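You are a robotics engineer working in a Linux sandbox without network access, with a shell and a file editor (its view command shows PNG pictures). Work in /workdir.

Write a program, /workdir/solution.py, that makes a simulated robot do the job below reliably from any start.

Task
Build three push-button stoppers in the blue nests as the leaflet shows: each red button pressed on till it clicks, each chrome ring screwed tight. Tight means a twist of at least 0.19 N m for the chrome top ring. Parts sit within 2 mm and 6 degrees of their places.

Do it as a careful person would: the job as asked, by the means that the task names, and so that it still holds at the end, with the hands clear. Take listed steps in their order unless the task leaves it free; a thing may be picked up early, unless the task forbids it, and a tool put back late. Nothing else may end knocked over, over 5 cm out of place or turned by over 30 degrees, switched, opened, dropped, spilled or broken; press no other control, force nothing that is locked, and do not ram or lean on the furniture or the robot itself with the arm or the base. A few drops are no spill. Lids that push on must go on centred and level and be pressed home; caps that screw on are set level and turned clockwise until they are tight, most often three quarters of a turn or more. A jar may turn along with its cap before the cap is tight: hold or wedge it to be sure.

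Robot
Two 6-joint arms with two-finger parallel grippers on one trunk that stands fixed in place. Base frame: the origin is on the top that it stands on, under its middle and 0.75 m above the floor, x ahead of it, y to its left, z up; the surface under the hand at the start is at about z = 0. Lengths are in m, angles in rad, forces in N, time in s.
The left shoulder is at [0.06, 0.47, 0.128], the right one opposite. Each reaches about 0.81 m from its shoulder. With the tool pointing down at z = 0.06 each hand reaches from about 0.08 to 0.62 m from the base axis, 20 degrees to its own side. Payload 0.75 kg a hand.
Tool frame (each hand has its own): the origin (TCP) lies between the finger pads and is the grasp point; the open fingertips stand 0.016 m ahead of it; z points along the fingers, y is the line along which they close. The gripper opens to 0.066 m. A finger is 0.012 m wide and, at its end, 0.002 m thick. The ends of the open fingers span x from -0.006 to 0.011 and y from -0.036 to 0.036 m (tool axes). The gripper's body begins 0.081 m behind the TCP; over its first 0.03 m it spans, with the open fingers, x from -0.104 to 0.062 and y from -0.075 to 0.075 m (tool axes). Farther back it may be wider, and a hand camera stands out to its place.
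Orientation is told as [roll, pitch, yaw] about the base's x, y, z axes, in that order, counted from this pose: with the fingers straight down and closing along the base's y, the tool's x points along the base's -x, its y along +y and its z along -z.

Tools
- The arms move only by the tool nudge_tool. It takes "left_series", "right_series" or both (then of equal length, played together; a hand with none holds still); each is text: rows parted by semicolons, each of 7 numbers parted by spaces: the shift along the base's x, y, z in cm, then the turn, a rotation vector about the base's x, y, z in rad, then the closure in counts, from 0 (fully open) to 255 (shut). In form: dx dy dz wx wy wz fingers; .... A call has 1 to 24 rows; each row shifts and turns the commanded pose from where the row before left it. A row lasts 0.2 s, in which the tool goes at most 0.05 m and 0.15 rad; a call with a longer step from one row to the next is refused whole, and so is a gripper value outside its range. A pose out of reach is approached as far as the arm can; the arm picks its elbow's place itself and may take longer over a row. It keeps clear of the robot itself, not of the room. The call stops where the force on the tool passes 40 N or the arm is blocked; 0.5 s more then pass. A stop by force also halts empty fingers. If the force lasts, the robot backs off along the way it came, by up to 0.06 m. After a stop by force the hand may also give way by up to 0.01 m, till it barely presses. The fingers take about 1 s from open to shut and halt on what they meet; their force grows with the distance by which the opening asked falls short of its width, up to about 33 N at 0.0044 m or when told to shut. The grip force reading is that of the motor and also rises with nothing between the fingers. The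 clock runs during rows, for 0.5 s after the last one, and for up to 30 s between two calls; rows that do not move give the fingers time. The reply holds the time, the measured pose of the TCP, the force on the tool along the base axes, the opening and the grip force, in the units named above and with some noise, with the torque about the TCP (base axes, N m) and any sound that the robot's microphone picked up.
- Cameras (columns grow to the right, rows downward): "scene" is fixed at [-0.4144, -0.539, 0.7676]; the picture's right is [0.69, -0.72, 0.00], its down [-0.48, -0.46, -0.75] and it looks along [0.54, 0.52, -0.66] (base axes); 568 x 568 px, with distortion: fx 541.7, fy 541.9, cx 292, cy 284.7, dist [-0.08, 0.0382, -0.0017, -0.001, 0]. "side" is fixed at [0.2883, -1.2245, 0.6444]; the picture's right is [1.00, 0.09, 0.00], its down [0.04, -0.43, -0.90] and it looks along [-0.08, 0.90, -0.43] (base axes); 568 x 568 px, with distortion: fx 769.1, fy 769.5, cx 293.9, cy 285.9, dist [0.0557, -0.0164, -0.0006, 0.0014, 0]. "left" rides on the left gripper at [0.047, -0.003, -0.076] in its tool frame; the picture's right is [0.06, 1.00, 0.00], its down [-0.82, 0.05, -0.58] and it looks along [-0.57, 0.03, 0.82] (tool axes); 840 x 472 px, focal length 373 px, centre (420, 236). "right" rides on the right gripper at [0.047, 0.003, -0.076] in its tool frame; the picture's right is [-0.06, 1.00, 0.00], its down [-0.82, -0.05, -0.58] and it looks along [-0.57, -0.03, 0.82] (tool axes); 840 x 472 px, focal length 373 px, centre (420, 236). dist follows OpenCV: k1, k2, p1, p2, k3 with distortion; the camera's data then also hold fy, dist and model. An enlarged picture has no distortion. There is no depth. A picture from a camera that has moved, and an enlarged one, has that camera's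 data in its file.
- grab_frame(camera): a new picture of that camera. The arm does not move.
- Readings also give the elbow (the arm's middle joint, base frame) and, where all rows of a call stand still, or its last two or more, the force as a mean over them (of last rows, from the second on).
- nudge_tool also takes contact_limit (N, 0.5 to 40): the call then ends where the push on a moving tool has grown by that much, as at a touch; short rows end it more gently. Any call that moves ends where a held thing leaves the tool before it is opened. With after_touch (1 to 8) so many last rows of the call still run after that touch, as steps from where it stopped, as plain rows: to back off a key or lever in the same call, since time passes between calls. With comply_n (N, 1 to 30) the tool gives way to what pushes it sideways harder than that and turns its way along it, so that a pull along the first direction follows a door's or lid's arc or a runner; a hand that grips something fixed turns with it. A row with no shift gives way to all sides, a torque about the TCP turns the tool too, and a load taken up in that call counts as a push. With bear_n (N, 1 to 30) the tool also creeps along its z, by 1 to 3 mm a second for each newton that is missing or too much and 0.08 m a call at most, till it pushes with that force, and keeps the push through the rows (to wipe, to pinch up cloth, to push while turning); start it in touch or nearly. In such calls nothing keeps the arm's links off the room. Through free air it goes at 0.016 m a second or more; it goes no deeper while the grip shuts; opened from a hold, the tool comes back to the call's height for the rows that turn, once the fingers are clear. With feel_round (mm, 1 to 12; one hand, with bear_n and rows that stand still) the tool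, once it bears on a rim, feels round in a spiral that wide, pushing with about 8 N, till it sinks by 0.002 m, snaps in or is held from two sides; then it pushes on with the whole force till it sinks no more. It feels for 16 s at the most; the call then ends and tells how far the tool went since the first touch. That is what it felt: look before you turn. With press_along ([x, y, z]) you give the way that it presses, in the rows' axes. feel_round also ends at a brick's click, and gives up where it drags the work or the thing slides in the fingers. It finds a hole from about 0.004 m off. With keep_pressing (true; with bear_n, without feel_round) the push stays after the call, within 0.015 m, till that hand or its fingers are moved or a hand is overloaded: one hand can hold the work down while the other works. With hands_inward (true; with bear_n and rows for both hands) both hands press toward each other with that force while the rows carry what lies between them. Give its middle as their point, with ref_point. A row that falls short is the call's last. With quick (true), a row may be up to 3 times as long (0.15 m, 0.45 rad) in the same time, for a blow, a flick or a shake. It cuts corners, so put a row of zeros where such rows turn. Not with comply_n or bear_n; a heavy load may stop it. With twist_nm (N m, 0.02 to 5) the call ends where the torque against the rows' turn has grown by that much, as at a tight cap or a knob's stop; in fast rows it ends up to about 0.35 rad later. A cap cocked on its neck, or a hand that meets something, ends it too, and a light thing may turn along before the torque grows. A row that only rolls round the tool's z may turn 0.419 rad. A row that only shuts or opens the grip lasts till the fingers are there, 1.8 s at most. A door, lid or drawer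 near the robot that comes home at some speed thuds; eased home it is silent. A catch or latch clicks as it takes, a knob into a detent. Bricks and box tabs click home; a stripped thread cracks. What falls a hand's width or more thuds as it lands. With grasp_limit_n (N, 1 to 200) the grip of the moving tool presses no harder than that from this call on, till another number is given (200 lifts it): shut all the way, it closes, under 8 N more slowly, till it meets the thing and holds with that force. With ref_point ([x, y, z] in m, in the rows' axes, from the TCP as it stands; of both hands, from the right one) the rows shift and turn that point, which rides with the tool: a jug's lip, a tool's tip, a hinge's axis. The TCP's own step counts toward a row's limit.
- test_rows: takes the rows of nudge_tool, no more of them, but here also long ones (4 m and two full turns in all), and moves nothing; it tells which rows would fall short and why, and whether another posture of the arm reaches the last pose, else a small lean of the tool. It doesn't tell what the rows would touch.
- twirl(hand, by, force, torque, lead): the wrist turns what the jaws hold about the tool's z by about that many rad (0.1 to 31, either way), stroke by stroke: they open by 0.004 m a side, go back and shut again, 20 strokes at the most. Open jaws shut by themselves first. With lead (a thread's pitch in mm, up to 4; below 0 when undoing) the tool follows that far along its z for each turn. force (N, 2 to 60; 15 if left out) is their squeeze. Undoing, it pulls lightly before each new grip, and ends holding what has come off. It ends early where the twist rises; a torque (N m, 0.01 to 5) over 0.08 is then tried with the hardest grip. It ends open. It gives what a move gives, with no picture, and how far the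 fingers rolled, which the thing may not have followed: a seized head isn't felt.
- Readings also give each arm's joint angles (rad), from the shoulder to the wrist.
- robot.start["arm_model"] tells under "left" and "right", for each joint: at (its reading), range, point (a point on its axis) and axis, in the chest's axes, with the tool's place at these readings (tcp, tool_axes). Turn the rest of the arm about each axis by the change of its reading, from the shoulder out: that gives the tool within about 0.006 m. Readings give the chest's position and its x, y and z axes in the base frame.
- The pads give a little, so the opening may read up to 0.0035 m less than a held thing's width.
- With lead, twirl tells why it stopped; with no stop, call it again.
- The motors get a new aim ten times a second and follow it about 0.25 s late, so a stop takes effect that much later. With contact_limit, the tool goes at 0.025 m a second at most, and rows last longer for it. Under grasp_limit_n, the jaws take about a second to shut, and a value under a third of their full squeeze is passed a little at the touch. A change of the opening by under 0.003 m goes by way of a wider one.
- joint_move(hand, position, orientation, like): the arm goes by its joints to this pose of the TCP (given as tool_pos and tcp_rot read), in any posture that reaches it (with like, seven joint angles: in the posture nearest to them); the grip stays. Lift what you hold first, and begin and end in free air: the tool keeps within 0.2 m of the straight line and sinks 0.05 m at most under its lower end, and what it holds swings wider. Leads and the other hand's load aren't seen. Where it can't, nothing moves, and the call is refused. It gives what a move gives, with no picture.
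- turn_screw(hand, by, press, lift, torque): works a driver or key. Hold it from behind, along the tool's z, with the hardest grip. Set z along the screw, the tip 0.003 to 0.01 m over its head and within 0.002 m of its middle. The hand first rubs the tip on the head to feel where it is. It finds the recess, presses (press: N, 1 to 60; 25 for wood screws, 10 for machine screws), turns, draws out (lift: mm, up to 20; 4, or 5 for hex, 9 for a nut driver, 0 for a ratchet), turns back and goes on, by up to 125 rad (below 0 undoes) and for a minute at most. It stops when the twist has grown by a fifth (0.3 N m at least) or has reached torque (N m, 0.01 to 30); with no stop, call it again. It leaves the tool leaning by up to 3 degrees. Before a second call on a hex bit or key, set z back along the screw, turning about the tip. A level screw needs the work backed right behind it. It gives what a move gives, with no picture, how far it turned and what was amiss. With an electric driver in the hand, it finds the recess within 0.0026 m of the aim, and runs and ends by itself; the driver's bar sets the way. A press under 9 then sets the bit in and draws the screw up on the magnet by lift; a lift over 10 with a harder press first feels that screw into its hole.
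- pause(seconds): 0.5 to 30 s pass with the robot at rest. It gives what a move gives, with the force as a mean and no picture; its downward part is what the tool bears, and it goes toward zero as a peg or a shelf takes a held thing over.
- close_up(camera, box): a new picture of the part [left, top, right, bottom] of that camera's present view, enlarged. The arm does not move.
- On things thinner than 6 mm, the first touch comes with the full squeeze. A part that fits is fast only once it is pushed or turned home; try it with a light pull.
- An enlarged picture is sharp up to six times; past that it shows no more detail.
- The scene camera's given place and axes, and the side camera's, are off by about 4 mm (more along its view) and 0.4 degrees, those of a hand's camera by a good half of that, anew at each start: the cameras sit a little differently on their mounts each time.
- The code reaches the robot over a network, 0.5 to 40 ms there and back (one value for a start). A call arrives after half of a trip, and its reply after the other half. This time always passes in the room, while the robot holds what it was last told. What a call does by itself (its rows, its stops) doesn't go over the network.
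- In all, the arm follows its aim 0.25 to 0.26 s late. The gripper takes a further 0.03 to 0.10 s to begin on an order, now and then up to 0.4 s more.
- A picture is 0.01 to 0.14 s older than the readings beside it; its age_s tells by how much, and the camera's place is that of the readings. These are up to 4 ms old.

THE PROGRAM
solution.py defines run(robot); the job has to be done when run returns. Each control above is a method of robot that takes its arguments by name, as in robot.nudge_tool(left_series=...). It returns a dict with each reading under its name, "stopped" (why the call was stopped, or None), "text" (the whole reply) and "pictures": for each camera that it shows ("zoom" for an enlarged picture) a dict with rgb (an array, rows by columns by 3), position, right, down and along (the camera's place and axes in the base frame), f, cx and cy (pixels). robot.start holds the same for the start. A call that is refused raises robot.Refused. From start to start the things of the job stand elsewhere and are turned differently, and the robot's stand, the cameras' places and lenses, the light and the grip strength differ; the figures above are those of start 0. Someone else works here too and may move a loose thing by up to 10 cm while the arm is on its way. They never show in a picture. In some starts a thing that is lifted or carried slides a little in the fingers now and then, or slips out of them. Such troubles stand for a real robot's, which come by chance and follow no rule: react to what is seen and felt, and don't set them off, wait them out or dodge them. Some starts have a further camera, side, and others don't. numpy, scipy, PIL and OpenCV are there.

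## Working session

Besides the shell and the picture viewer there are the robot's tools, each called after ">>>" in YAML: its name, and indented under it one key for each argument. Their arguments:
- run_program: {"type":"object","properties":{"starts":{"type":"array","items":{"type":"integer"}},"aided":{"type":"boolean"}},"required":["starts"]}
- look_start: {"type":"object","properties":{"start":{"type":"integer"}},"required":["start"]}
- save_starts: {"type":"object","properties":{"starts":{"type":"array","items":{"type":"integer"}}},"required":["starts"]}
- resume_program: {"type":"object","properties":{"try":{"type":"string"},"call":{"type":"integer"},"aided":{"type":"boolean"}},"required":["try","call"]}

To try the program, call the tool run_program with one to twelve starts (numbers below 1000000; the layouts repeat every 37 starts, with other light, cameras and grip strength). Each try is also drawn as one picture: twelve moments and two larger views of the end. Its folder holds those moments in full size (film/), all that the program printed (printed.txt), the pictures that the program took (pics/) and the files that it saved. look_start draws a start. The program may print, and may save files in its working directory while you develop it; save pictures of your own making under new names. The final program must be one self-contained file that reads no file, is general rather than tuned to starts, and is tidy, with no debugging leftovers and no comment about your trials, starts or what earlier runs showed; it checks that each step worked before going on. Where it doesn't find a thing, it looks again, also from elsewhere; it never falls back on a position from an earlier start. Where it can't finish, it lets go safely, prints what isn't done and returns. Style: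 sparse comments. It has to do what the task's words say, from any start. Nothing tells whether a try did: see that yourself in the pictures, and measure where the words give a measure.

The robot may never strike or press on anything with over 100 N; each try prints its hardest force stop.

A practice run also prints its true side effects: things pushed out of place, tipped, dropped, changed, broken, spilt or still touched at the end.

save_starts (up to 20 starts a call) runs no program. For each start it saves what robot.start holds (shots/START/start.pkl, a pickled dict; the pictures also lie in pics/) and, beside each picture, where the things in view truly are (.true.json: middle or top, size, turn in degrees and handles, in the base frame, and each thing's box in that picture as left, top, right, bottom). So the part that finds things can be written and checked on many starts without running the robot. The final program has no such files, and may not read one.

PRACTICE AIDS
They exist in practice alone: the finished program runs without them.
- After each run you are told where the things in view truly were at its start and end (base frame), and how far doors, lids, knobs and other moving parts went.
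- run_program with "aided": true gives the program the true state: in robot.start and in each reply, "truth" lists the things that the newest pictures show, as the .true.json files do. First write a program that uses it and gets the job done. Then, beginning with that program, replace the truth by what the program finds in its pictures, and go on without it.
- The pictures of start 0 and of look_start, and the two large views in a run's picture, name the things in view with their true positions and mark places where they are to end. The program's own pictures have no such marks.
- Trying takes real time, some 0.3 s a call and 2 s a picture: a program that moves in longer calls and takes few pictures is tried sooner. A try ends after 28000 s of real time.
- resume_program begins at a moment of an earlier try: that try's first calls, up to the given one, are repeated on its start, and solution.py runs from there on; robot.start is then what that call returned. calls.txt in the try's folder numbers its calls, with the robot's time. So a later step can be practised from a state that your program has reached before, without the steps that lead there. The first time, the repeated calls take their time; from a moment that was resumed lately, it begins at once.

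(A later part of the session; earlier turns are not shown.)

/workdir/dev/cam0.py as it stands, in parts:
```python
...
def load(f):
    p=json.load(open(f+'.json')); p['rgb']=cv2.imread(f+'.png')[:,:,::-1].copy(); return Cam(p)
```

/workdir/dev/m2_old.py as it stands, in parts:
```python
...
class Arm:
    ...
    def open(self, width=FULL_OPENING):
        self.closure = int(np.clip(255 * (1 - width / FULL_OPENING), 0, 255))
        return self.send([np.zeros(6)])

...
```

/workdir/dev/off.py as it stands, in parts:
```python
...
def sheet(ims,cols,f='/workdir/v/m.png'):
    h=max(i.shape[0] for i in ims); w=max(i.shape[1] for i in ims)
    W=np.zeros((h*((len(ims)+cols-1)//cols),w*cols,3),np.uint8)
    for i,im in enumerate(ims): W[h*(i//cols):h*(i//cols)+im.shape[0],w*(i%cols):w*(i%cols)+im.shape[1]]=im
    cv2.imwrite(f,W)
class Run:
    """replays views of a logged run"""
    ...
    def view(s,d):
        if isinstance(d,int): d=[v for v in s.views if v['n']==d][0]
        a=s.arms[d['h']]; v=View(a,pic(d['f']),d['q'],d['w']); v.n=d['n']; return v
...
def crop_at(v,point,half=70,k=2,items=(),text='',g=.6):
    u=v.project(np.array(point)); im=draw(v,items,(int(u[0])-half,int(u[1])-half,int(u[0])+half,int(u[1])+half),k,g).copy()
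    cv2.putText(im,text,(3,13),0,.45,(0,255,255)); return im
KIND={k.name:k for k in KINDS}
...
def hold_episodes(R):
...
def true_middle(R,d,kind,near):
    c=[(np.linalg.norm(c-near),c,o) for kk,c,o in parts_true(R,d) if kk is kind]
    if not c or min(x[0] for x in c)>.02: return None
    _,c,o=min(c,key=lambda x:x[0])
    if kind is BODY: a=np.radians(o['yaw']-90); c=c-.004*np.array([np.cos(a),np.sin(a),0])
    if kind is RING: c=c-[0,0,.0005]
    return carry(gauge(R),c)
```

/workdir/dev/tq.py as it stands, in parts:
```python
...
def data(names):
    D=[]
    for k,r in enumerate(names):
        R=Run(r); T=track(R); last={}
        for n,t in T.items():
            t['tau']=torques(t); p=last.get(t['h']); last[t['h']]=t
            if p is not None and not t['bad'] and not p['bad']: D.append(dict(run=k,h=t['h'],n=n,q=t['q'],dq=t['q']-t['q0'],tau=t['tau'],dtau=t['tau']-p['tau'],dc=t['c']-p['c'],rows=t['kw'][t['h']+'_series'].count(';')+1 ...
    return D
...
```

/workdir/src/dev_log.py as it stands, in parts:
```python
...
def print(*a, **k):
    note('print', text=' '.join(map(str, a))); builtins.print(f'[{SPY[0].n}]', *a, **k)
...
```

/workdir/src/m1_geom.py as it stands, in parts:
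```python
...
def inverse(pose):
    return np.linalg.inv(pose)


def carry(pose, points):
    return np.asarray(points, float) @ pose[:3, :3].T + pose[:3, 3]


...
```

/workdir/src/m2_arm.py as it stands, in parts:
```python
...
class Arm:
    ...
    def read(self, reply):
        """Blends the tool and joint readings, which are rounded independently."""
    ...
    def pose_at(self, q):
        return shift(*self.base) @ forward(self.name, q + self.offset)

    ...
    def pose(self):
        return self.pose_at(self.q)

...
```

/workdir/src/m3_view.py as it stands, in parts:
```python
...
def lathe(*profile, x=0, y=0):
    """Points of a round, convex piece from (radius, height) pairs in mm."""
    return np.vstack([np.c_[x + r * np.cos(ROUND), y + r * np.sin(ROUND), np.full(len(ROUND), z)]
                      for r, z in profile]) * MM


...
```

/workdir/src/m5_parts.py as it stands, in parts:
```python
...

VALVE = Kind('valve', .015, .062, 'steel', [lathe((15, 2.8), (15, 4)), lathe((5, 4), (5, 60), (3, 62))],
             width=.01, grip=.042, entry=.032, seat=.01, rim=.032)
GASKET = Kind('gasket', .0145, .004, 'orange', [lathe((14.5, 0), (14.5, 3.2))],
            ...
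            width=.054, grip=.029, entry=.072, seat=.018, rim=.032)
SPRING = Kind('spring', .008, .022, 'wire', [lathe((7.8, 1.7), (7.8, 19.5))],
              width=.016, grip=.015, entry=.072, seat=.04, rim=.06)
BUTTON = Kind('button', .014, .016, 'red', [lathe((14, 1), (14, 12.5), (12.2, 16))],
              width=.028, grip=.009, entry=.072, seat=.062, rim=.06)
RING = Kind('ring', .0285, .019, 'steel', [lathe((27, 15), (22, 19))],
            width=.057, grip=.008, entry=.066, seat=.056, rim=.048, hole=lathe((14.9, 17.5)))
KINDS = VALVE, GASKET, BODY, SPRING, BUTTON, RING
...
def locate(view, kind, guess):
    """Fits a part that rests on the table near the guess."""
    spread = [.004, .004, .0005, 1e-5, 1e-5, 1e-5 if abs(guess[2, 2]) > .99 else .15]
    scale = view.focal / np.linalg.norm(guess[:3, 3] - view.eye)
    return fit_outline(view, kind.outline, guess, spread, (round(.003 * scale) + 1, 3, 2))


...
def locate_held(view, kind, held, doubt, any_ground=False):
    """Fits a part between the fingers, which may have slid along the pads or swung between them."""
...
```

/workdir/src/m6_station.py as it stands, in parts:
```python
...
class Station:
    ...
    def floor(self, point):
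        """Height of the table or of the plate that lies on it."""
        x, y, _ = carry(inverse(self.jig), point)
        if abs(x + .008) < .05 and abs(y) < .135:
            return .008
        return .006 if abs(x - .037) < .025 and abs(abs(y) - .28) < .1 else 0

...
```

```bash
cd /workdir; for f in rc notes_ lg rs m1 m3 m4 m6 m7 m8 d4 pl; do echo "#### $f"; cat dev/$f.py; done; nproc; free -g
```

```text
#### rc
import os; os.environ['RAW']='1'
from off import *
np.set_printoptions(precision=3,suppress=True)
for r in sorted(f for a in sys.argv[1:] for f in glob.glob('/workdir/runs/'+a+'*')):
    R=Run(os.path.basename(r)); w0=[a.white_balance for a in R.S.arms]; C=recal(R)
    pickle.dump((R.S.jig,{a.name:(a.offset,a.mount,a.base,a.white_balance) for a in R.S.arms}),open(r+'/recal.pkl','wb'))
    print(R.name,len(C.sightings),R.S.jig[:2,3]*1e3,'rms',np.sqrt((C.residuals(C.values)**2).mean()).round(2),[a.white_balance/w for a,w in zip(R.S.arms,w0)],[len(g) for g in C.greys.values()])
#### notes_
# nt.py run a b [tags] : print notes between calls a and b
import sys,pickle,numpy as np
np.set_printoptions(precision=1,suppress=True,linewidth=200)
log=pickle.load(open('/workdir/runs/'+sys.argv[1]+'/log.pkl','rb')); a,b=int(sys.argv[2]),int(sys.argv[3]); tags=sys.argv[4].split(',') if len(sys.argv)>4 else None
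def f(k,v):
    if isinstance(v,np.ndarray): return str((v[:3,3] if v.ndim==2 else v)*1e3)
    if isinstance(v,(float,np.floating)): return f'{v*1e3:.1f}' if k in('z','short','w') else f'{v:.2f}'
    return str(v)
n=-1
for l in log:
    if l[0]!='note':
        n+=1
        if a<=n<=b and (l[2].get('stopped') or l[2].get('heard') or any('reach,' in k or 'short' in k for k in l[2])) and not tags: print(n,'**',l[2].get('stopped'),l[2].get('heard'),[str(v)[:150] for k,v in l[2].items() if 'reach,' in k or 'short' in k])
    elif a<=n<=b and (l[1] in tags if tags else l[1] not in('view','roll','cal')):
        print(n,l[1],' '.join(f'{k}={f(k,v)}' for k,v in l[2].items() if k not in('state','before','held','offset','mount','q') or (k=='q' and l[1]=='roll')))
#### lg
import sys,pickle,numpy as np
np.set_printoptions(precision=4,suppress=True,linewidth=200)
log=pickle.load(open('/workdir/runs/'+sys.argv[1]+'/log.pkl','rb')); a,b=int(sys.argv[2]),int(sys.argv[3]); full=len(sys.argv)>4
n=-1
for l in log:
    if l[0]!='note': n+=1
    if a<=n<=b:
        if l[0]=='note':
            if l[1]!='view': print('    note',l[1],{k:(np.round(v,4) if isinstance(v,(float,np.ndarray)) else v) for k,v in l[2].items() if k!='state' and not(isinstance(v,np.ndarray) and v.ndim==2)})
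        elif l[0]!='grab_frame':
            r=l[2]; h='left' if 'left_series' in l[1] or l[1].get('hand')=='left' else 'right'
            kw={k:(v if not k.endswith('series') else f'{v.count(";")+1}r '+str(np.array([[float(x) for x in q.split()] for q in v.split(';')])[:,:3].sum(0).round(2))+' c'+v.split()[-1]) for k,v in l[1].items()}
            print(n,l[0][:5],kw,r['time_s'],r[h+'_tool_pos'],'F',r[h+'_contact_force'],'w',r[h+'_grip_width'],r['stopped'] or '')
            extra=[t for t in r.get('text','').split('\n') if not t.startswith(('left_','right_','time_s','chest'))]
            if full and extra: print('      ',' | '.join(extra)[:900])
#### rs
# rs.py run call : writes src/dev_state.py with the job's state at the last logged state at or before that call
import sys; sys.path.insert(0,'/workdir/dev')
from off import *
import base64,zlib
R=Run(sys.argv[1]); call=int(sys.argv[2]); n=-1
for l in R.log:
    if l[0]!='note': n+=1
    elif n<=call and 'state' in l[2]: st=l[2]['state']; at=n
    elif l[1]=='cal': cal=l[2]
print('state from call',at)
d=dict(state=st,cal=cal,arms={a.name:(a.stated_mount,a.white_balance) for a in R.S.arms})
def plain(x):
    if isinstance(x,np.ndarray): return ('A',x.tolist())
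    if isinstance(x,dict): return {k:plain(v) for k,v in x.items()}
    if isinstance(x,(list,tuple)): return [plain(v) for v in x]
    return x.item() if isinstance(x,np.generic) else x
open('/workdir/src/dev_state.py','w').write('\n\nSAVED = '+repr(plain(d))+'''
def unplain(x):
    if isinstance(x,tuple): return np.array(x[1])
    if isinstance(x,dict): return {k:unplain(v) for k,v in x.items()}
    return [unplain(v) for v in x] if isinstance(x,list) else x
def restored(robot):
    d=unplain(SAVED); r=robot.pause(seconds=.5)
    pic=dict(rgb=np.ones((472,840,3)),right=[1,0,0],down=[0,1,0],along=[0,0,1],position=[0,0,0])
    robot.start=dict(r,pictures={h:pic for h in SHOULDER}); job=Job(robot); S=job.station
    S.jig,S.leaflet=d['cal']['jig'],d['cal']['leaflet']
    for a in S.arms:
        a.stated_mount,a.white_balance=d['arms'][a.name]; a.offset,a.mount,a.base=d['cal']['arms'][a.name]; a.slack,a.closure=d['state']['arms'][a.name]
    job.fitted,job.stems=d['state']['fitted'],d['state']['stems']
    S.loose=[Part([k for k in KINDS if k.name==n][0],p,q) for n,p,q in d['state']['loose']]
    note('cal',**d['cal'])
    return job
''')
#### m1
from off import *
ims=[]
for r in sorted(glob.glob('/workdir/runs/'+sys.argv[1]+'*')):
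    R=Run(os.path.basename(r))
    for d in R.views:
        t=d['tags'].get('sight>')
        if t and not t['ok']:
            k=KIND[t['kind']]; v=R.view(d); P=t['pose']
            near=[(round(distance(c,P[:3,3])*1e3),o['centre'][2]) for kk,c,o in parts_true(R,d) if kk is k]
            msg=''
            for rest in k.rests:
                cells=np.array(np.meshgrid(np.arange(-.03,.03,.002),np.arange(-.03,.03,.002),0)).reshape(3,-1).T+P[:3,3]*[1,1,0]
                for score,g in likely_places(v,k,rest,cells)[:1]:
                    f=locate(v,k,g); msg+=f' sc{score:.2f} sup{f.support:.2f} ok{looks_right(v,k,f.pose)}'
                    if k is BODY: msg+=f' lug{turned_to_lug(v,f.pose) is not None}'
            print(len(ims),R.name,d['n'],k.name,(P[:3,3]*1e3).round(),min(near,default=None),msg)
            ims.append(crop_at(v,P[:3,3]+[0,0,.01],110,1,[(k.outline,P,(0,0,255))],f'{len(ims)} {k.name}'))
sheet(ims,7)
#### m3
from off import *
ims=[]
for r in sys.argv[1:]:
    R=Run(r); S=R.S; seen={}
    for d in R.views:
        t=d['tags'].get('inspect>')
        if t and t['index']==int(r[-1])%3:
            k=KIND[t['kind']]; v=R.view(d); N=S.nest(t['index']); P=N@shift(z=k.seat)
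            ims.append(crop_at(v,carry(N,[0,0,.045]),125,1,[(k.outline,P,(0,255,255))],f'{r[4:]} {k.name}'))
sheet(ims,6)
#### m4
# m4.py run:a:b:half[:nest] ... crops of views between calls, centred on the TCP (or a nest), with the held outline
from off import *
ims=[]
for a in sys.argv[2:]:
    r,lo,hi,half,*at=a.split(':'); R=Run(r)
    for d in R.views:
        if int(lo)<=d['n']<=int(hi):
            v=R.view(d); t=d['tags'].get('hold'); items=[(KIND[t['kind']].outline,v.tool@t['held'],(0,255,255))] if t else []
            t=d['tags'].get('sight>')
            if t: items=[(KIND[t['kind']].outline,t['pose'],(0,0,255))]
            p=carry(v.tool,[0,0,.02]) if not at else np.array([float(x) for x in at[0].split(',')])
            u=v.project(p)
            if -50<u[0]<890 and -50<u[1]<520: ims.append(crop_at(v,p,int(half),250/(2*int(half)),items,f'{r[9:]} {d["n"]}'))
sheet(ims[:24],int(sys.argv[1]))
#### m6
from off import *
np.set_printoptions(precision=1,suppress=True,linewidth=200)
R=Run(sys.argv[1]); print('jig',R.S.jig[:2,3]*1e3,np.degrees(heading(R.S.jig[:,0])).round(2))
for d in R.views:
    t=d['tags'].get('hold')
    if t and int(sys.argv[2])<=d['n']<=int(sys.argv[3]):
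        k=KIND[t['kind']]; T=R.arms[d['h']].pose_at(d['q']); P=T@t['held']; m=carry(P,[0,0,k.height/2])
        c=min([(np.linalg.norm(c-m),o) for kk,c,o in parts_true(R,d) if kk is k],key=lambda x:x[0],default=(0,None))[1]
        if c: print(d['n'],m*1e3,'yaw',np.degrees(heading(P[:,0])+np.pi/2).round(1)%360,'true',np.array(c['centre'])*1e3,c['yaw']%360,c['tilt'],c['foot_top_z'])
#### m7
from off import *
import collections
D=collections.defaultdict(list)
for r in sorted(glob.glob('/workdir/runs/015*')):
    R=Run(os.path.basename(r))
    for e in hold_episodes(R):
        k=e['kind']; mid=[0,0,k.height/2]; ref=e['holds'][0]['tags']['hold']['before']; T=[]
        for d in e['holds'][2:]:
            tool=R.arms[d['h']].pose_at(d['q']); m=true_middle(R,d,k,carry(tool@ref,mid))
            if m is not None: T.append(carry(inverse(tool),m))
        if not T: continue
        T=np.mean(T,0); ray=T-d['mount'][:3,3]; ray/=np.linalg.norm(ray); row=[(carry(ref,mid)-T)@ray,(carry(ref,mid)-T)@np.cross([0,1,0],ray)]
        for d in e['holds'][:4]:
            v=R.view(d); f=locate_held(v,k,ref,.004); row.append((carry(inverse(v.tool)@f.pose,mid)-T)@ray)
        row.append((carry(inverse(v.tool)@f.pose,mid)-T)@np.cross([0,1,0],ray)); row.append((carry(inverse(v.tool)@f.pose,mid)-T)[1])
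        D[k.name].append(np.array(row)*1e3)
        if k is SPRING: print(R.name[9:],d['n'],e['lean'],D[k.name][-1])
print('table along, across | wide along x4 | across, y')
for k,v in D.items(): print(k,len(v),'mean',np.mean(v,0),'sd',np.std(v,0),'max',np.abs(v).max(0))
#### m8
# height gauge: fit separate jig features with free z in the inspect views, and seated parts with known height
from off import *
import collections
np.set_printoptions(precision=2,suppress=True,linewidth=200)
D=collections.defaultdict(list)
def tri(views,outline,P):
    "joint fit over views, bearing only: intersects the rays"
    A=np.zeros((3,3)); b=np.zeros(3)
    for v,(o,c) in zip(views,outline):
        f=fit_outline(v,o,P,[.003,.003,.0001,1e-5,1e-5,1e-5],(8,4,2,2))
        if f.support<.5: continue
        p=carry(f.pose,c); r=p-v.eye; r/=np.linalg.norm(r); M=np.eye(3)-np.outer(r,r); A+=M; b+=M@p
    return (np.linalg.solve(A,b)-carry(P,c))*1e3 if np.linalg.eigvalsh(A)[0]>.1 else None
for r in sorted(glob.glob('/workdir/runs/015*')):
    R=Run(os.path.basename(r)); S=R.S
    end=[i for i,l in enumerate(R.log) if l[:2]==('note','cal')][0]
    V=[R.view(d) for d in R.views if d['i']<end]
    G=gauge(R)
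    T={tuple(c):(k,o) for d in R.views if d['i']<end for k,c,o in parts_true(R,d)}
    for c,(k,o) in T.items():
        if k in(BUTTON,GASKET,VALVE) and distance(c,S.jig[:3,3])<.24:
            P=G@shift(c[0],c[1],c[2]-k.height/2); vs=[v for v in V if sample(v.clear,v.project(np.array([c]))[None])[0,0]>.9]
            e=tri(vs,[(k.outline,[0,0,k.height/2])]*len(vs),P) if len(vs)>3 else None
            if e is not None: D[k.name].append(e)
for k,v in D.items(): print(k,len(v),np.mean(v,0),np.std(v,0))
#### d4
from off import *
import time
for r in sys.argv[1:]:
    R=Run(r); S=R.S; T=list(R.truth.values()); t=time.time(); done=None; lug=[]; miss=[]
    for i,d in enumerate(R.views[18:]):
        v=R.view(d); seen=S.observe(v)
        if done is None and all(len(S.stock(k))>=3 for k in KINDS): done=i+1
        if 'hover' in d['tags']:
            o=d['tags']['hover']['thing']; m=[p for p in seen if p.kind is kind_of(o) and distance(p.middle,o['centre'])<.016]
            if not m: miss.append((d['n'],kind_of(o).name))
            elif m[0].kind is BODY: lug.append(np.degrees(wrapped(heading(m[0].pose[:,0])-np.radians(o['yaw']-90))))
    print(r,round((time.time()-t)/len(R.views[18:]),2),'done after',done,[len(S.stock(k)) for k in KINDS],'lug',np.array(lug),'miss',miss)
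    print('  extra',[(p.kind.name,(p.middle*1000).round().tolist(),round(float(p.quality),2)) for p in S.loose if not any(kind_of(o) is p.kind and distance(o['centre'],p.middle)<.016 and abs(o['centre'][2]-p.middle[2])<.003 for o in T)])
#### pl
from off import *
import time
for r in sys.argv[1:]:
    R=Run(r); S=R.S; P=Planner(S)
    S.loose=[Part(kind_of(o),shift(*o['centre'][:2],o['foot_top_z'][0])@turn(z=np.radians(o['yaw']-90)),1) for o in R.truth.values()]
    print(r,S.jig[:2,3]*1000)
    for kind in KINDS:
        for i,p in enumerate(sorted(S.stock(kind),key=lambda p:p.middle[1])):
            t=time.time(); G=S.nest(i)@shift(z=kind.seat)@turn(z=np.pi); w=P.route(p,G)
            print('  ',kind.name,(p.middle[:2]*1000).round(),i,round(w.cost,1),w.arm and (w.arm.name,round(np.degrees(w.yaw)),round(np.degrees(w.put_yaw)),w.lean),'' if w.target is G or w.target is None else w.target[:2,3]*1000,round(time.time()-t,1))
            S.loose.remove(p)
2
               total        used        free      shared  buff/cache   available
Mem:               3           0           3           0           0           3
Swap:              0           0           0
```

View /workdir/start0/pics/000_scene.png

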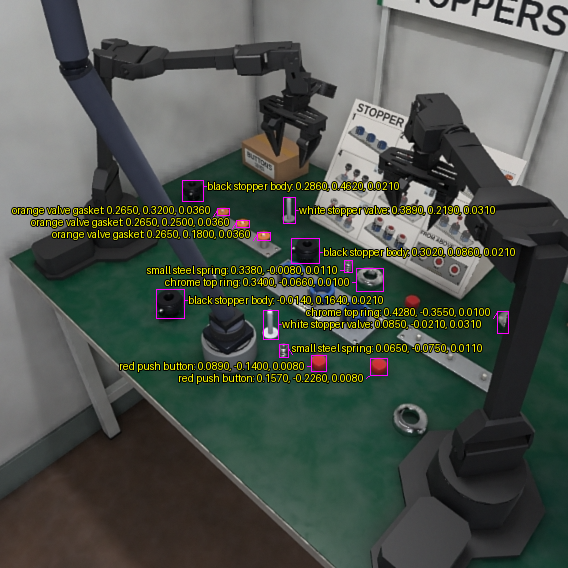

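```bash
cd /workdir; ls runs/015_start1 runs/015_start1/film | head -40; ls v | head -50; cat runs/015_start0/printed.txt | head -40; tail -3 runs/015_start0/calls.txt
```

```text
runs/015_start1:
calls.txt
film
film.png
log.pkl
pics
printed.txt
recal.pkl
solution.py

runs/015_start1/film:
00_0s.png
01_43s.png
02_92s.png
03_142s.png
04_209s.png
05_296s.png
06_375s.png
07_526s.png
08_721s.png
09_888s.png
10_1038s.png
11_1154s.png
m.png
[268] a gasket is not where it was
[338] a body is not where it was
[409] a body is not where it was
[501] a body is not where it was
[884] stroke 0 2.55 71.3 -0.08 
[929] stroke 1 1.82 69.4 -0.33 
[1008] stroke 0 2.62 70.6 -0.07 
[1053] stroke 1 1.91 71.0 -0.32 
[1133] stroke 0 2.52 70.2 -0.11 
[1178] stroke 1 1.82 71.6 -0.34 
end 1186 1643.7
1184 1642.3 s nudge_tool
1185 1643.0 s nudge_tool
1186 1643.7 s nudge_tool
```

```bash
cd /workdir
cd dev; cat > n1.py <<'E'
# per-kind edge residuals against the true pose (in hand), by direction in the picture
from off import *
import collections
C=[]
for r in sorted(glob.glob('/workdir/runs/015*')):
    R=Run(os.path.basename(r))
    for e in hold_episodes(R):
        k=e['kind']; mid=[0,0,k.height/2]; ref=e['holds'][0]['tags']['hold']['before']; T=[]
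        for d in e['holds'][2:]:
            tool=R.arms[d['h']].pose_at(d['q']); m=true_middle(R,d,k,carry(tool@ref,mid))
            if m is not None: T.append(carry(inverse(tool),m))
        if not T: continue
        s=e['sights'][-1]; v=R.view(s); 
        C.append(dict(run=R.name,kind=k.name,ref=ref,T=np.mean(T,0),Ts=T,lean=e['lean'],holds=[d['n'] for d in e['holds']],sights=[d['n'] for d in e['sights']]))
pickle.dump(C,open('/workdir/dev/holds.pkl','wb')); print(len(C))
E
time python3 n1.py; time python3 m7.py | tail -8
```

```text
123
7 941 0 [ 0.3 -0.7 -0.1 -0.  -1.4 -1.5 -0.5  0.5]
table along, across | wide along x4 | across, y
valve 24 mean [-1.3  0.2 -0.6 -0.6 -0.4 -0.7  0.3  0. ] sd [0.7 0.6 0.6 0.6 0.8 1.  1.4 0.4] max [2.7 1.2 2.  2.4 2.4 4.8 3.7 1.1]
gasket 23 mean [-0.5  0.2 -0.1 -0.4 -0.1 -0.6 -0.2 -0.1] sd [0.6 0.8 0.5 0.5 0.7 0.8 0.5 0.3] max [1.5 2.  1.3 2.2 1.6 2.6 1.3 0.7]
body 23 mean [-0.2 -0.1  1.3  0.2 -0.9 -0.8 -0.   0.1] sd [0.5 0.5 1.3 0.7 1.1 0.9 0.5 0.4] max [1.4 1.1 5.9 1.7 5.5 4.8 1.2 0.8]
spring 23 mean [-1.8 -0.3 -3.1 -3.  -4.1 -3.9 -0.3  0.2] sd [1.  0.6 1.8 1.9 1.7 1.4 0.3 0.4] max [4.5 1.7 7.1 7.6 8.6 7.1 0.8 1.1]
button 15 mean [-1.9  0.1 -1.7 -1.1 -1.2 -1.4 -0.  -0.1] sd [0.7 0.6 0.6 0.8 0.3 0.5 0.3 0.4] max [3.5 1.1 3.  2.5 1.8 2.5 0.5 0.9]
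ring 15 mean [-2.6 -0.1 -2.1 -3.  -2.1 -1.7 -0.3 -0. ] sd [1.1 0.7 1.  1.4 1.9 1.2 0.5 0.5] max [5.  1.4 4.  6.1 8.5 4.6 1.1 1.1]
real	0m11.496s
user	0m8.011s
sys	0m0.371s

real	0m37.772s
user	0m36.667s
sys	0m0.490s
```

```bash
cd /workdir/dev; cat > n2.py <<'E'
from off import *
C=pickle.load(open('holds.pkl','rb')); Rs={}
def getR(n):
    if n not in Rs: Rs[n]=Run(n)
    return Rs[n]
def true_held(c):
    k=KIND[c['kind']]; H=c['ref'].copy(); H[:3,3]+=c['T']-carry(H,[0,0,k.height/2]); return H
if __name__=='__main__':
    ims=[]
    for name,half in (('spring',55),('button',75),('ring',150),('valve',110)):
        for c in [c for c in C if c['kind']==name][1::5][:3]:
            k=KIND[name]; v=getR(c['run']).view(c['holds'][1]); P=v.tool@true_held(c)
            ims.append(crop_at(v,carry(P,[0,0,k.height/2]),half,330/(2*half),[(k.outline,P,(0,0,255))],f"{name} {c['lean']}"))
    sheet(ims,4)
E
python3 n2.py
```

```text
(no output)
```

View /workdir/v/m.png

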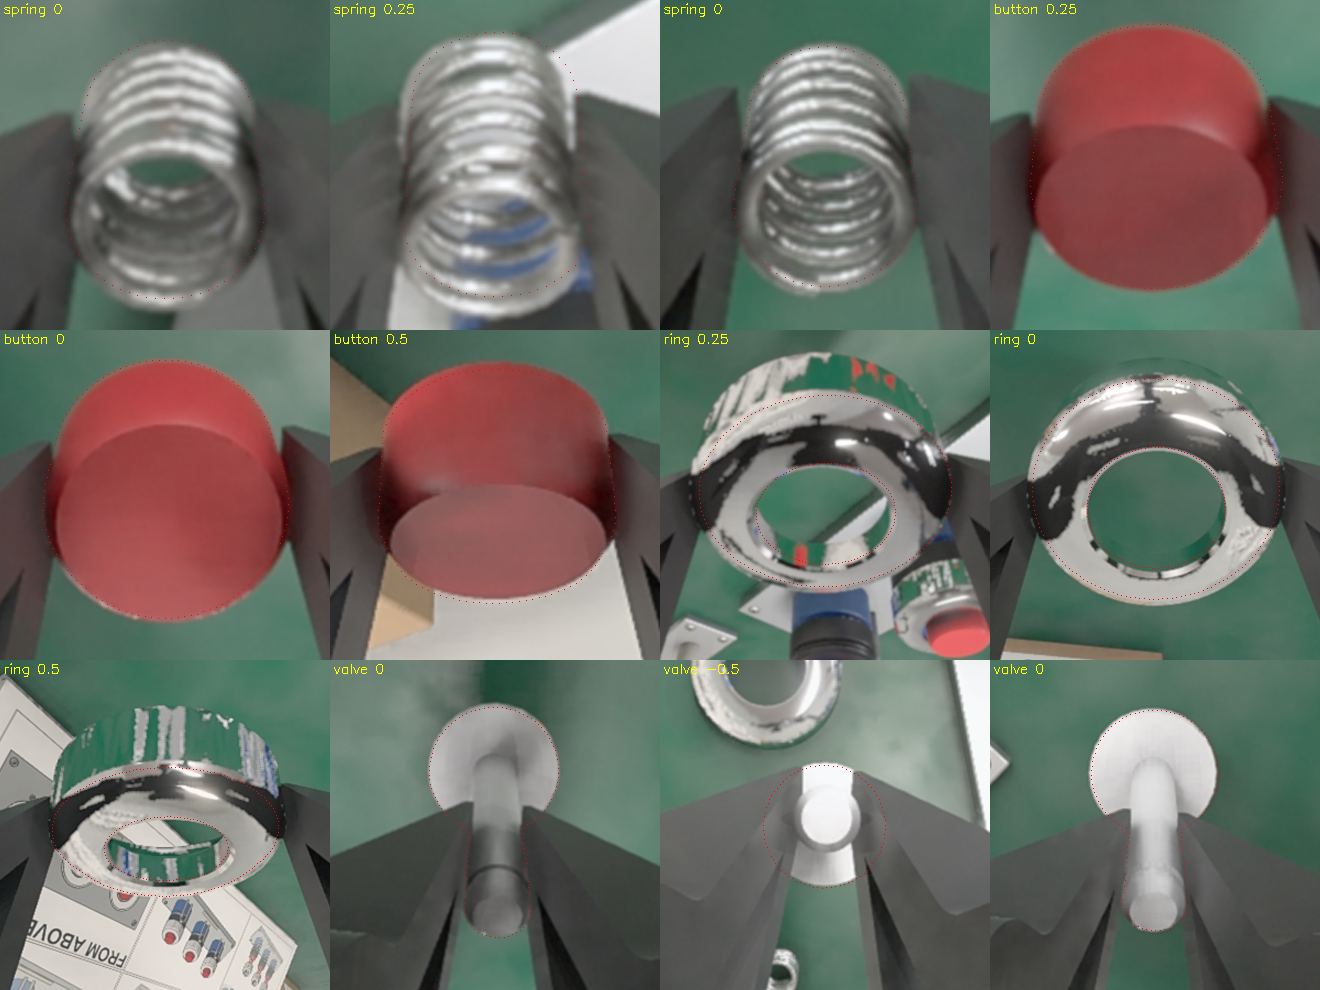

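```bash
cd /workdir/dev; cat > n3.py <<'E'
from n2 import *
import itertools
np.set_printoptions(precision=2,suppress=True,linewidth=200)
name=sys.argv[1]; k=KIND[name]; data=[]
def slim(v):
    v.colours={k.colour:v.colours[k.colour]}; return v
for c in [c for c in C if c['kind']==name]:
    R=getR(c['run']); H=true_held(c)
    d=[x for x in R.views if x['n']==c['sights'][-1]][0]; P=d['tags']['sight>']['pose'].copy(); m=true_middle(R,d,k,carry(P,[0,0,k.height/2]))
    if m is None: continue
    P[:3,3]=m-[0,0,k.height/2]
    data.append((H,[slim(R.view(n)) for n in (c['holds'][0],c['holds'][1],c['holds'][2])],slim(R.view(d)),P))
def ev():
    E=[];F=[];sup=[]; mid=[0,0,k.height/2]
    for H,vs,s,P in data:
        T=carry(H,mid); ray=T-vs[0].arm.mount[:3,3]; ray/=np.linalg.norm(ray)
        for v in vs:
            f=locate_held(v,k,H,.004); e=carry(inverse(v.tool)@f.pose,mid)-T; E.append([e@ray,e@np.cross([0,1,0],ray),e[1]]); sup.append(f.support)
        f=locate(s,k,P); e=f.pose[:3,3]-P[:3,3]; u=(P[:3,3]-s.eye)*[1,1,0]; u/=np.linalg.norm(u); F.append([e@u,e@np.cross([0,0,1],u),e[2],f.support*1e-3])
    E=np.array(E)*1e3;F=np.array(F)*1e3
    return f'hand med {np.median(E,0)} sd {E.std(0)} sup {np.mean(sup):.2f}| table {F.mean(0)} sd {F.std(0)[:3]}'
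opts={'spring':[[lathe((r-.5,a),(r,a+.8),(r,b-.8),(r-.5,b))] for r,a,b in((7.8,1.7,19.5),(7.8,.5,21.5),(8,.3,21.7),(8,0,22),(8.2,.3,21.7),(8,1,21.5))],
'button':[[lathe(*p)] for p in(((14,1),(14,12.5),(12.2,16)),((14,0),(14,12.5),(12.2,16)),((14,.3),(14,13.5),(12.5,16)),((14.1,.3),(14.1,13),(12.5,16)),((14,.3),(14,12.5),(12.5,16.2)))],
'ring':[([lathe(*p)],lathe(h)) for p,h in((((27,15),(22,19)),(14.9,17.5)),(((27.5,15),(22,19.5)),(15,17.5)),(((27.5,15),(23,19.5)),(15.2,18)),(((27.5,15),(23,20)),(15,18)),(((28,14),(26,17.5),(22,20)),(15.2,18)),(((27.3,15),(22.5,20)),(15.2,18.5)))],
'valve':[[lathe((a,z),(a,4)),lathe((5,4),(5,60),(3,62))] for a,z in((15,2.8),(15,1.5),(15.1,2.8),(15,0))],
'body':[[lathe(*p),lathe((16.2,0),(16.2,20))] for p in(((26.9,23.5),(26.9,32),(24,40.7)),((27,23),(27,32.5),(24,41)),((27,22),(27,33),(24,41)))],
'gasket':[[lathe((14.5,a),(14.5,b))] for a,b in((0,3.2),(0,3.6),(0,4))]}[name]
for i,o in enumerate(opts):
    if name=='ring': k.pieces,k.hole=o
    else: k.pieces=o
    print(name,i,ev())
E
(for k in spring button valve; do python3 n3.py $k; done > /tmp/a.txt &  for k in ring body gasket; do python3 n3.py $k; done > /tmp/b.txt; wait); cat /tmp/a.txt /tmp/b.txt
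```

```text
spring 0 hand med [-4.71 -0.38  0.09] sd [3.02 0.83 0.36] sup 0.73| table [0.24 0.12 0.39 0.66] sd [0.86 0.63 0.2 ]
spring 1 hand med [-0.19  0.1   0.06] sd [1.29 0.41 0.33] sup 0.76| table [0.2  0.12 0.01 0.87] sd [0.94 0.63 0.24]
spring 2 hand med [1.51 0.08 0.01] sd [1.25 0.43 0.34] sup 0.76| table [ 0.67  0.13 -0.65  0.76] sd [0.96 0.63 0.15]
spring 3 hand med [ 2.01  0.14 -0.02] sd [1.39 0.44 0.34] sup 0.76| table [ 0.73  0.12 -0.73  0.72] sd [0.93 0.63 0.16]
spring 4 hand med [ 2.78  0.09 -0.01] sd [1.18 0.43 0.32] sup 0.76| table [ 0.91  0.14 -0.81  0.61] sd [0.93 0.61 0.17]
spring 5 hand med [0.52 0.16 0.05] sd [1.24 0.42 0.33] sup 0.77| table [ 0.47  0.13 -0.5   0.83] sd [0.95 0.63 0.2 ]
button 0 hand med [-1.2  -0.06  0.08] sd [0.6  0.31 0.37] sup 0.94| table [-0.67  0.03  1.1   0.94] sd [1.18 0.63 0.36]
button 1 hand med [-0.21 -0.29  0.01] sd [0.71 0.29 0.36] sup 0.95| table [-0.13  0.03  0.8   0.96] sd [0.97 0.64 0.58]
button 2 hand med [ 0.04 -0.07  0.  ] sd [0.6  0.3  0.36] sup 0.94| table [-0.15  0.03  0.33  0.99] sd [0.97 0.64 0.45]
button 3 hand med [ 0.44 -0.16 -0.  ] sd [0.6  0.3  0.36] sup 0.95| table [0.07 0.03 0.17 0.98] sd [0.95 0.64 0.46]
button 4 hand med [ 0.41 -0.07 -0.01] sd [0.68 0.32 0.36] sup 0.94| table [-0.08  0.03  0.32  0.92] sd [0.96 0.64 0.57]
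valve 0 hand med [-0.47  0.4  -0.03] sd [0.76 0.92 0.39] sup 0.77| table [-0.96 -0.02  0.23  0.99] sd [1.6  0.92 0.38]
valve 1 hand med [-0.32  0.3  -0.03] sd [0.66 0.91 0.39] sup 0.77| table [-0.82 -0.01  0.03  0.99] sd [1.59 0.92 0.4 ]
valve 2 hand med [ 0.31  0.41 -0.03] sd [0.71 0.93 0.39] sup 0.77| table [-0.86 -0.01 -0.06  0.99] sd [1.59 0.92 0.36]
valve 3 hand med [-0.14  0.05 -0.03] sd [0.79 0.92 0.38] sup 0.76| table [-0.69 -0.01 -0.13  0.97] sd [1.57 0.92 0.42]
ring 0 hand med [-1.93 -0.38  0.02] sd [1.23 0.39 0.46] sup 0.50| table [-0.87 -0.14  0.81  0.62] sd [0.86 0.51 0.82]
ring 1 hand med [-0.64 -0.45 -0.01] sd [1.16 0.38 0.46] sup 0.54| table [-0.29 -0.15 -0.28  0.63] sd [0.71 0.5  0.9 ]
ring 2 hand med [-0.82 -0.32  0.06] sd [1.55 0.49 0.44] sup 0.48| table [-0.24 -0.13 -0.65  0.64] sd [0.75 0.5  1.  ]
ring 3 hand med [-1.5  -0.14  0.01] sd [1.25 0.54 0.45] sup 0.53| table [-0.29 -0.13 -0.48  0.67] sd [0.83 0.52 0.87]
ring 4 hand med [ 0.02 -0.39  0.01] sd [0.91 0.37 0.45] sup 0.58| table [ 0.63 -0.13 -1.5   0.71] sd [1.12 0.52 0.84]
ring 5 hand med [-1.55 -0.21  0.18] sd [1.83 0.54 0.46] sup 0.45| table [-0.57 -0.14 -0.19  0.59] sd [0.81 0.51 0.87]
body 0 hand med [ 0.   -0.56  0.2 ] sd [1.41 0.68 0.33] sup 0.55| table [ 0.18 -0.5  -0.    0.69] sd [0.84 0.96 0.76]
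body 1 hand med [ 0.54 -0.51  0.2 ] sd [1.4  0.67 0.33] sup 0.55| table [ 0.36 -0.5  -0.52  0.7 ] sd [0.83 0.97 0.77]
body 2 hand med [ 0.58 -0.56  0.19] sd [1.43 0.67 0.33] sup 0.54| table [ 0.43 -0.5  -0.66  0.7 ] sd [0.82 0.98 0.75]
gasket 0 hand med [-0.17 -0.02 -0.03] sd [0.55 0.47 0.26] sup 0.88| table [-0.43 -0.24 -0.06  0.92] sd [0.94 0.86 0.38]
gasket 1 hand med [ 0.28  0.06 -0.03] sd [0.58 0.47 0.25] sup 0.88| table [-0.37 -0.24 -0.45  0.92] sd [0.94 0.86 0.37]
gasket 2 hand med [ 0.73  0.19 -0.02] sd [0.62 0.48 0.25] sup 0.88| table [-0.33 -0.24 -0.82  0.92] sd [0.94 0.87 0.37]
```

```bash
cd /workdir; python3 - <<'E'
import re
p='src/m5_parts.py'; s=open(p).read()
s=s.replace("lathe((15, 2.8), (15, 4))","lathe((15, 1.5), (15, 4))")
s=s.replace("[lathe((7.8, 1.7), (7.8, 19.5))]","[lathe((7.3, .5), (7.8, 1.3), (7.8, 20.7), (7.3, 21.5))]")
s=s.replace("[lathe((14, 1), (14, 12.5), (12.2, 16))]","[lathe((14, .3), (14, 13.5), (12.5, 16))]")
s=s.replace("[lathe((27, 15), (22, 19))]","[lathe((27.8, 14.4), (25.6, 17.4), (22, 19.6))]").replace("hole=lathe((14.9, 17.5))","hole=lathe((15.1, 17.8))")
s=s.replace("entry=.032","entry=.033").replace("rim=.032","rim=.033")
open(p,'w').write(s)
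p='src/m6_station.py'; s=open(p).read()
s=s.replace("            return .008\n","            return .01\n")
open(p,'w').write(s)
E
cd dev; python3 m1.py 015
```

```text
0 015_start0 265 gasket [271. 304.   6.] (17, 0.036)  sc1.00 sup0.93 okTrue sc0.95 sup0.31 okTrue
1 015_start0 335 body [307.  85.  -0.] (5, 0.021)  sc0.70 sup0.60 okTrue lugTrue
2 015_start0 406 body [290. 464.   0.] (4, 0.021)  sc0.79 sup0.59 okTrue lugTrue
3 015_start0 498 body [307.  84.   0.] (5, 0.021)  sc0.67 sup0.58 okTrue lugTrue
4 015_start1 194 gasket [298. 142.   0.] (42, 0.036) 
5 015_start1 246 gasket [337. 216.   0.] (40, 0.036) 
6 015_start1 251 gasket [298. 226.   6.] (29, 0.036)  sc1.00 sup0.91 okTrue sc0.79 sup0.27 okTrue
7 015_start1 257 gasket [337. 216.   0.] (40, 0.036) 
8 015_start2 276 gasket [363. 374.  34.] (4, 0.036)  sc1.00 sup0.88 okTrue sc0.96 sup0.31 okTrue
9 015_start3 348 body [398. 468.   0.] (11, 0.021)  sc0.84 sup0.64 okTrue lugTrue
10 015_start4 465 body [445. 530.  -1.] (75, 0.021) 
11 015_start4 476 body [445. 530.  -1.] (75, 0.021) 
12 015_start4 978 ring [ 277. -301.    0.] (162, 0.01)  sc1.00 sup0.57 okTrue
13 015_start5 223 gasket [386. 207.   6.] (31, 0.036)  sc0.87 sup0.91 okTrue sc0.92 sup0.24 okTrue
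14 015_start5 332 body [444. -16.  -1.] (9, 0.021)  sc0.49 sup0.40 okTrue lugTrue
15 015_start6 209 gasket [327. 254.   6.] (29, 0.036)  sc0.78 sup0.97 okTrue sc0.77 sup0.25 okTrue
16 015_start6 215 gasket [326. 327.   6.] (26, 0.036)  sc1.00 sup0.93 okTrue
17 015_start7 324 body [423.  52.  -0.] (4, 0.021)  sc0.90 sup0.77 okTrue lugTrue
18 015_start7 558 body [195. 451.  -1.] (6, 0.021) 
19 015_start7 641 body [195. 451.  -0.] (6, 0.021)  sc0.43 sup0.34 okTrue lugTrue
20 015_start7 724 body [195. 451.  -0.] (6, 0.021) 
21 015_start7 807 body [195. 451.  -0.] (6, 0.021)  sc0.44 sup0.32 okTrue lugTrue
```

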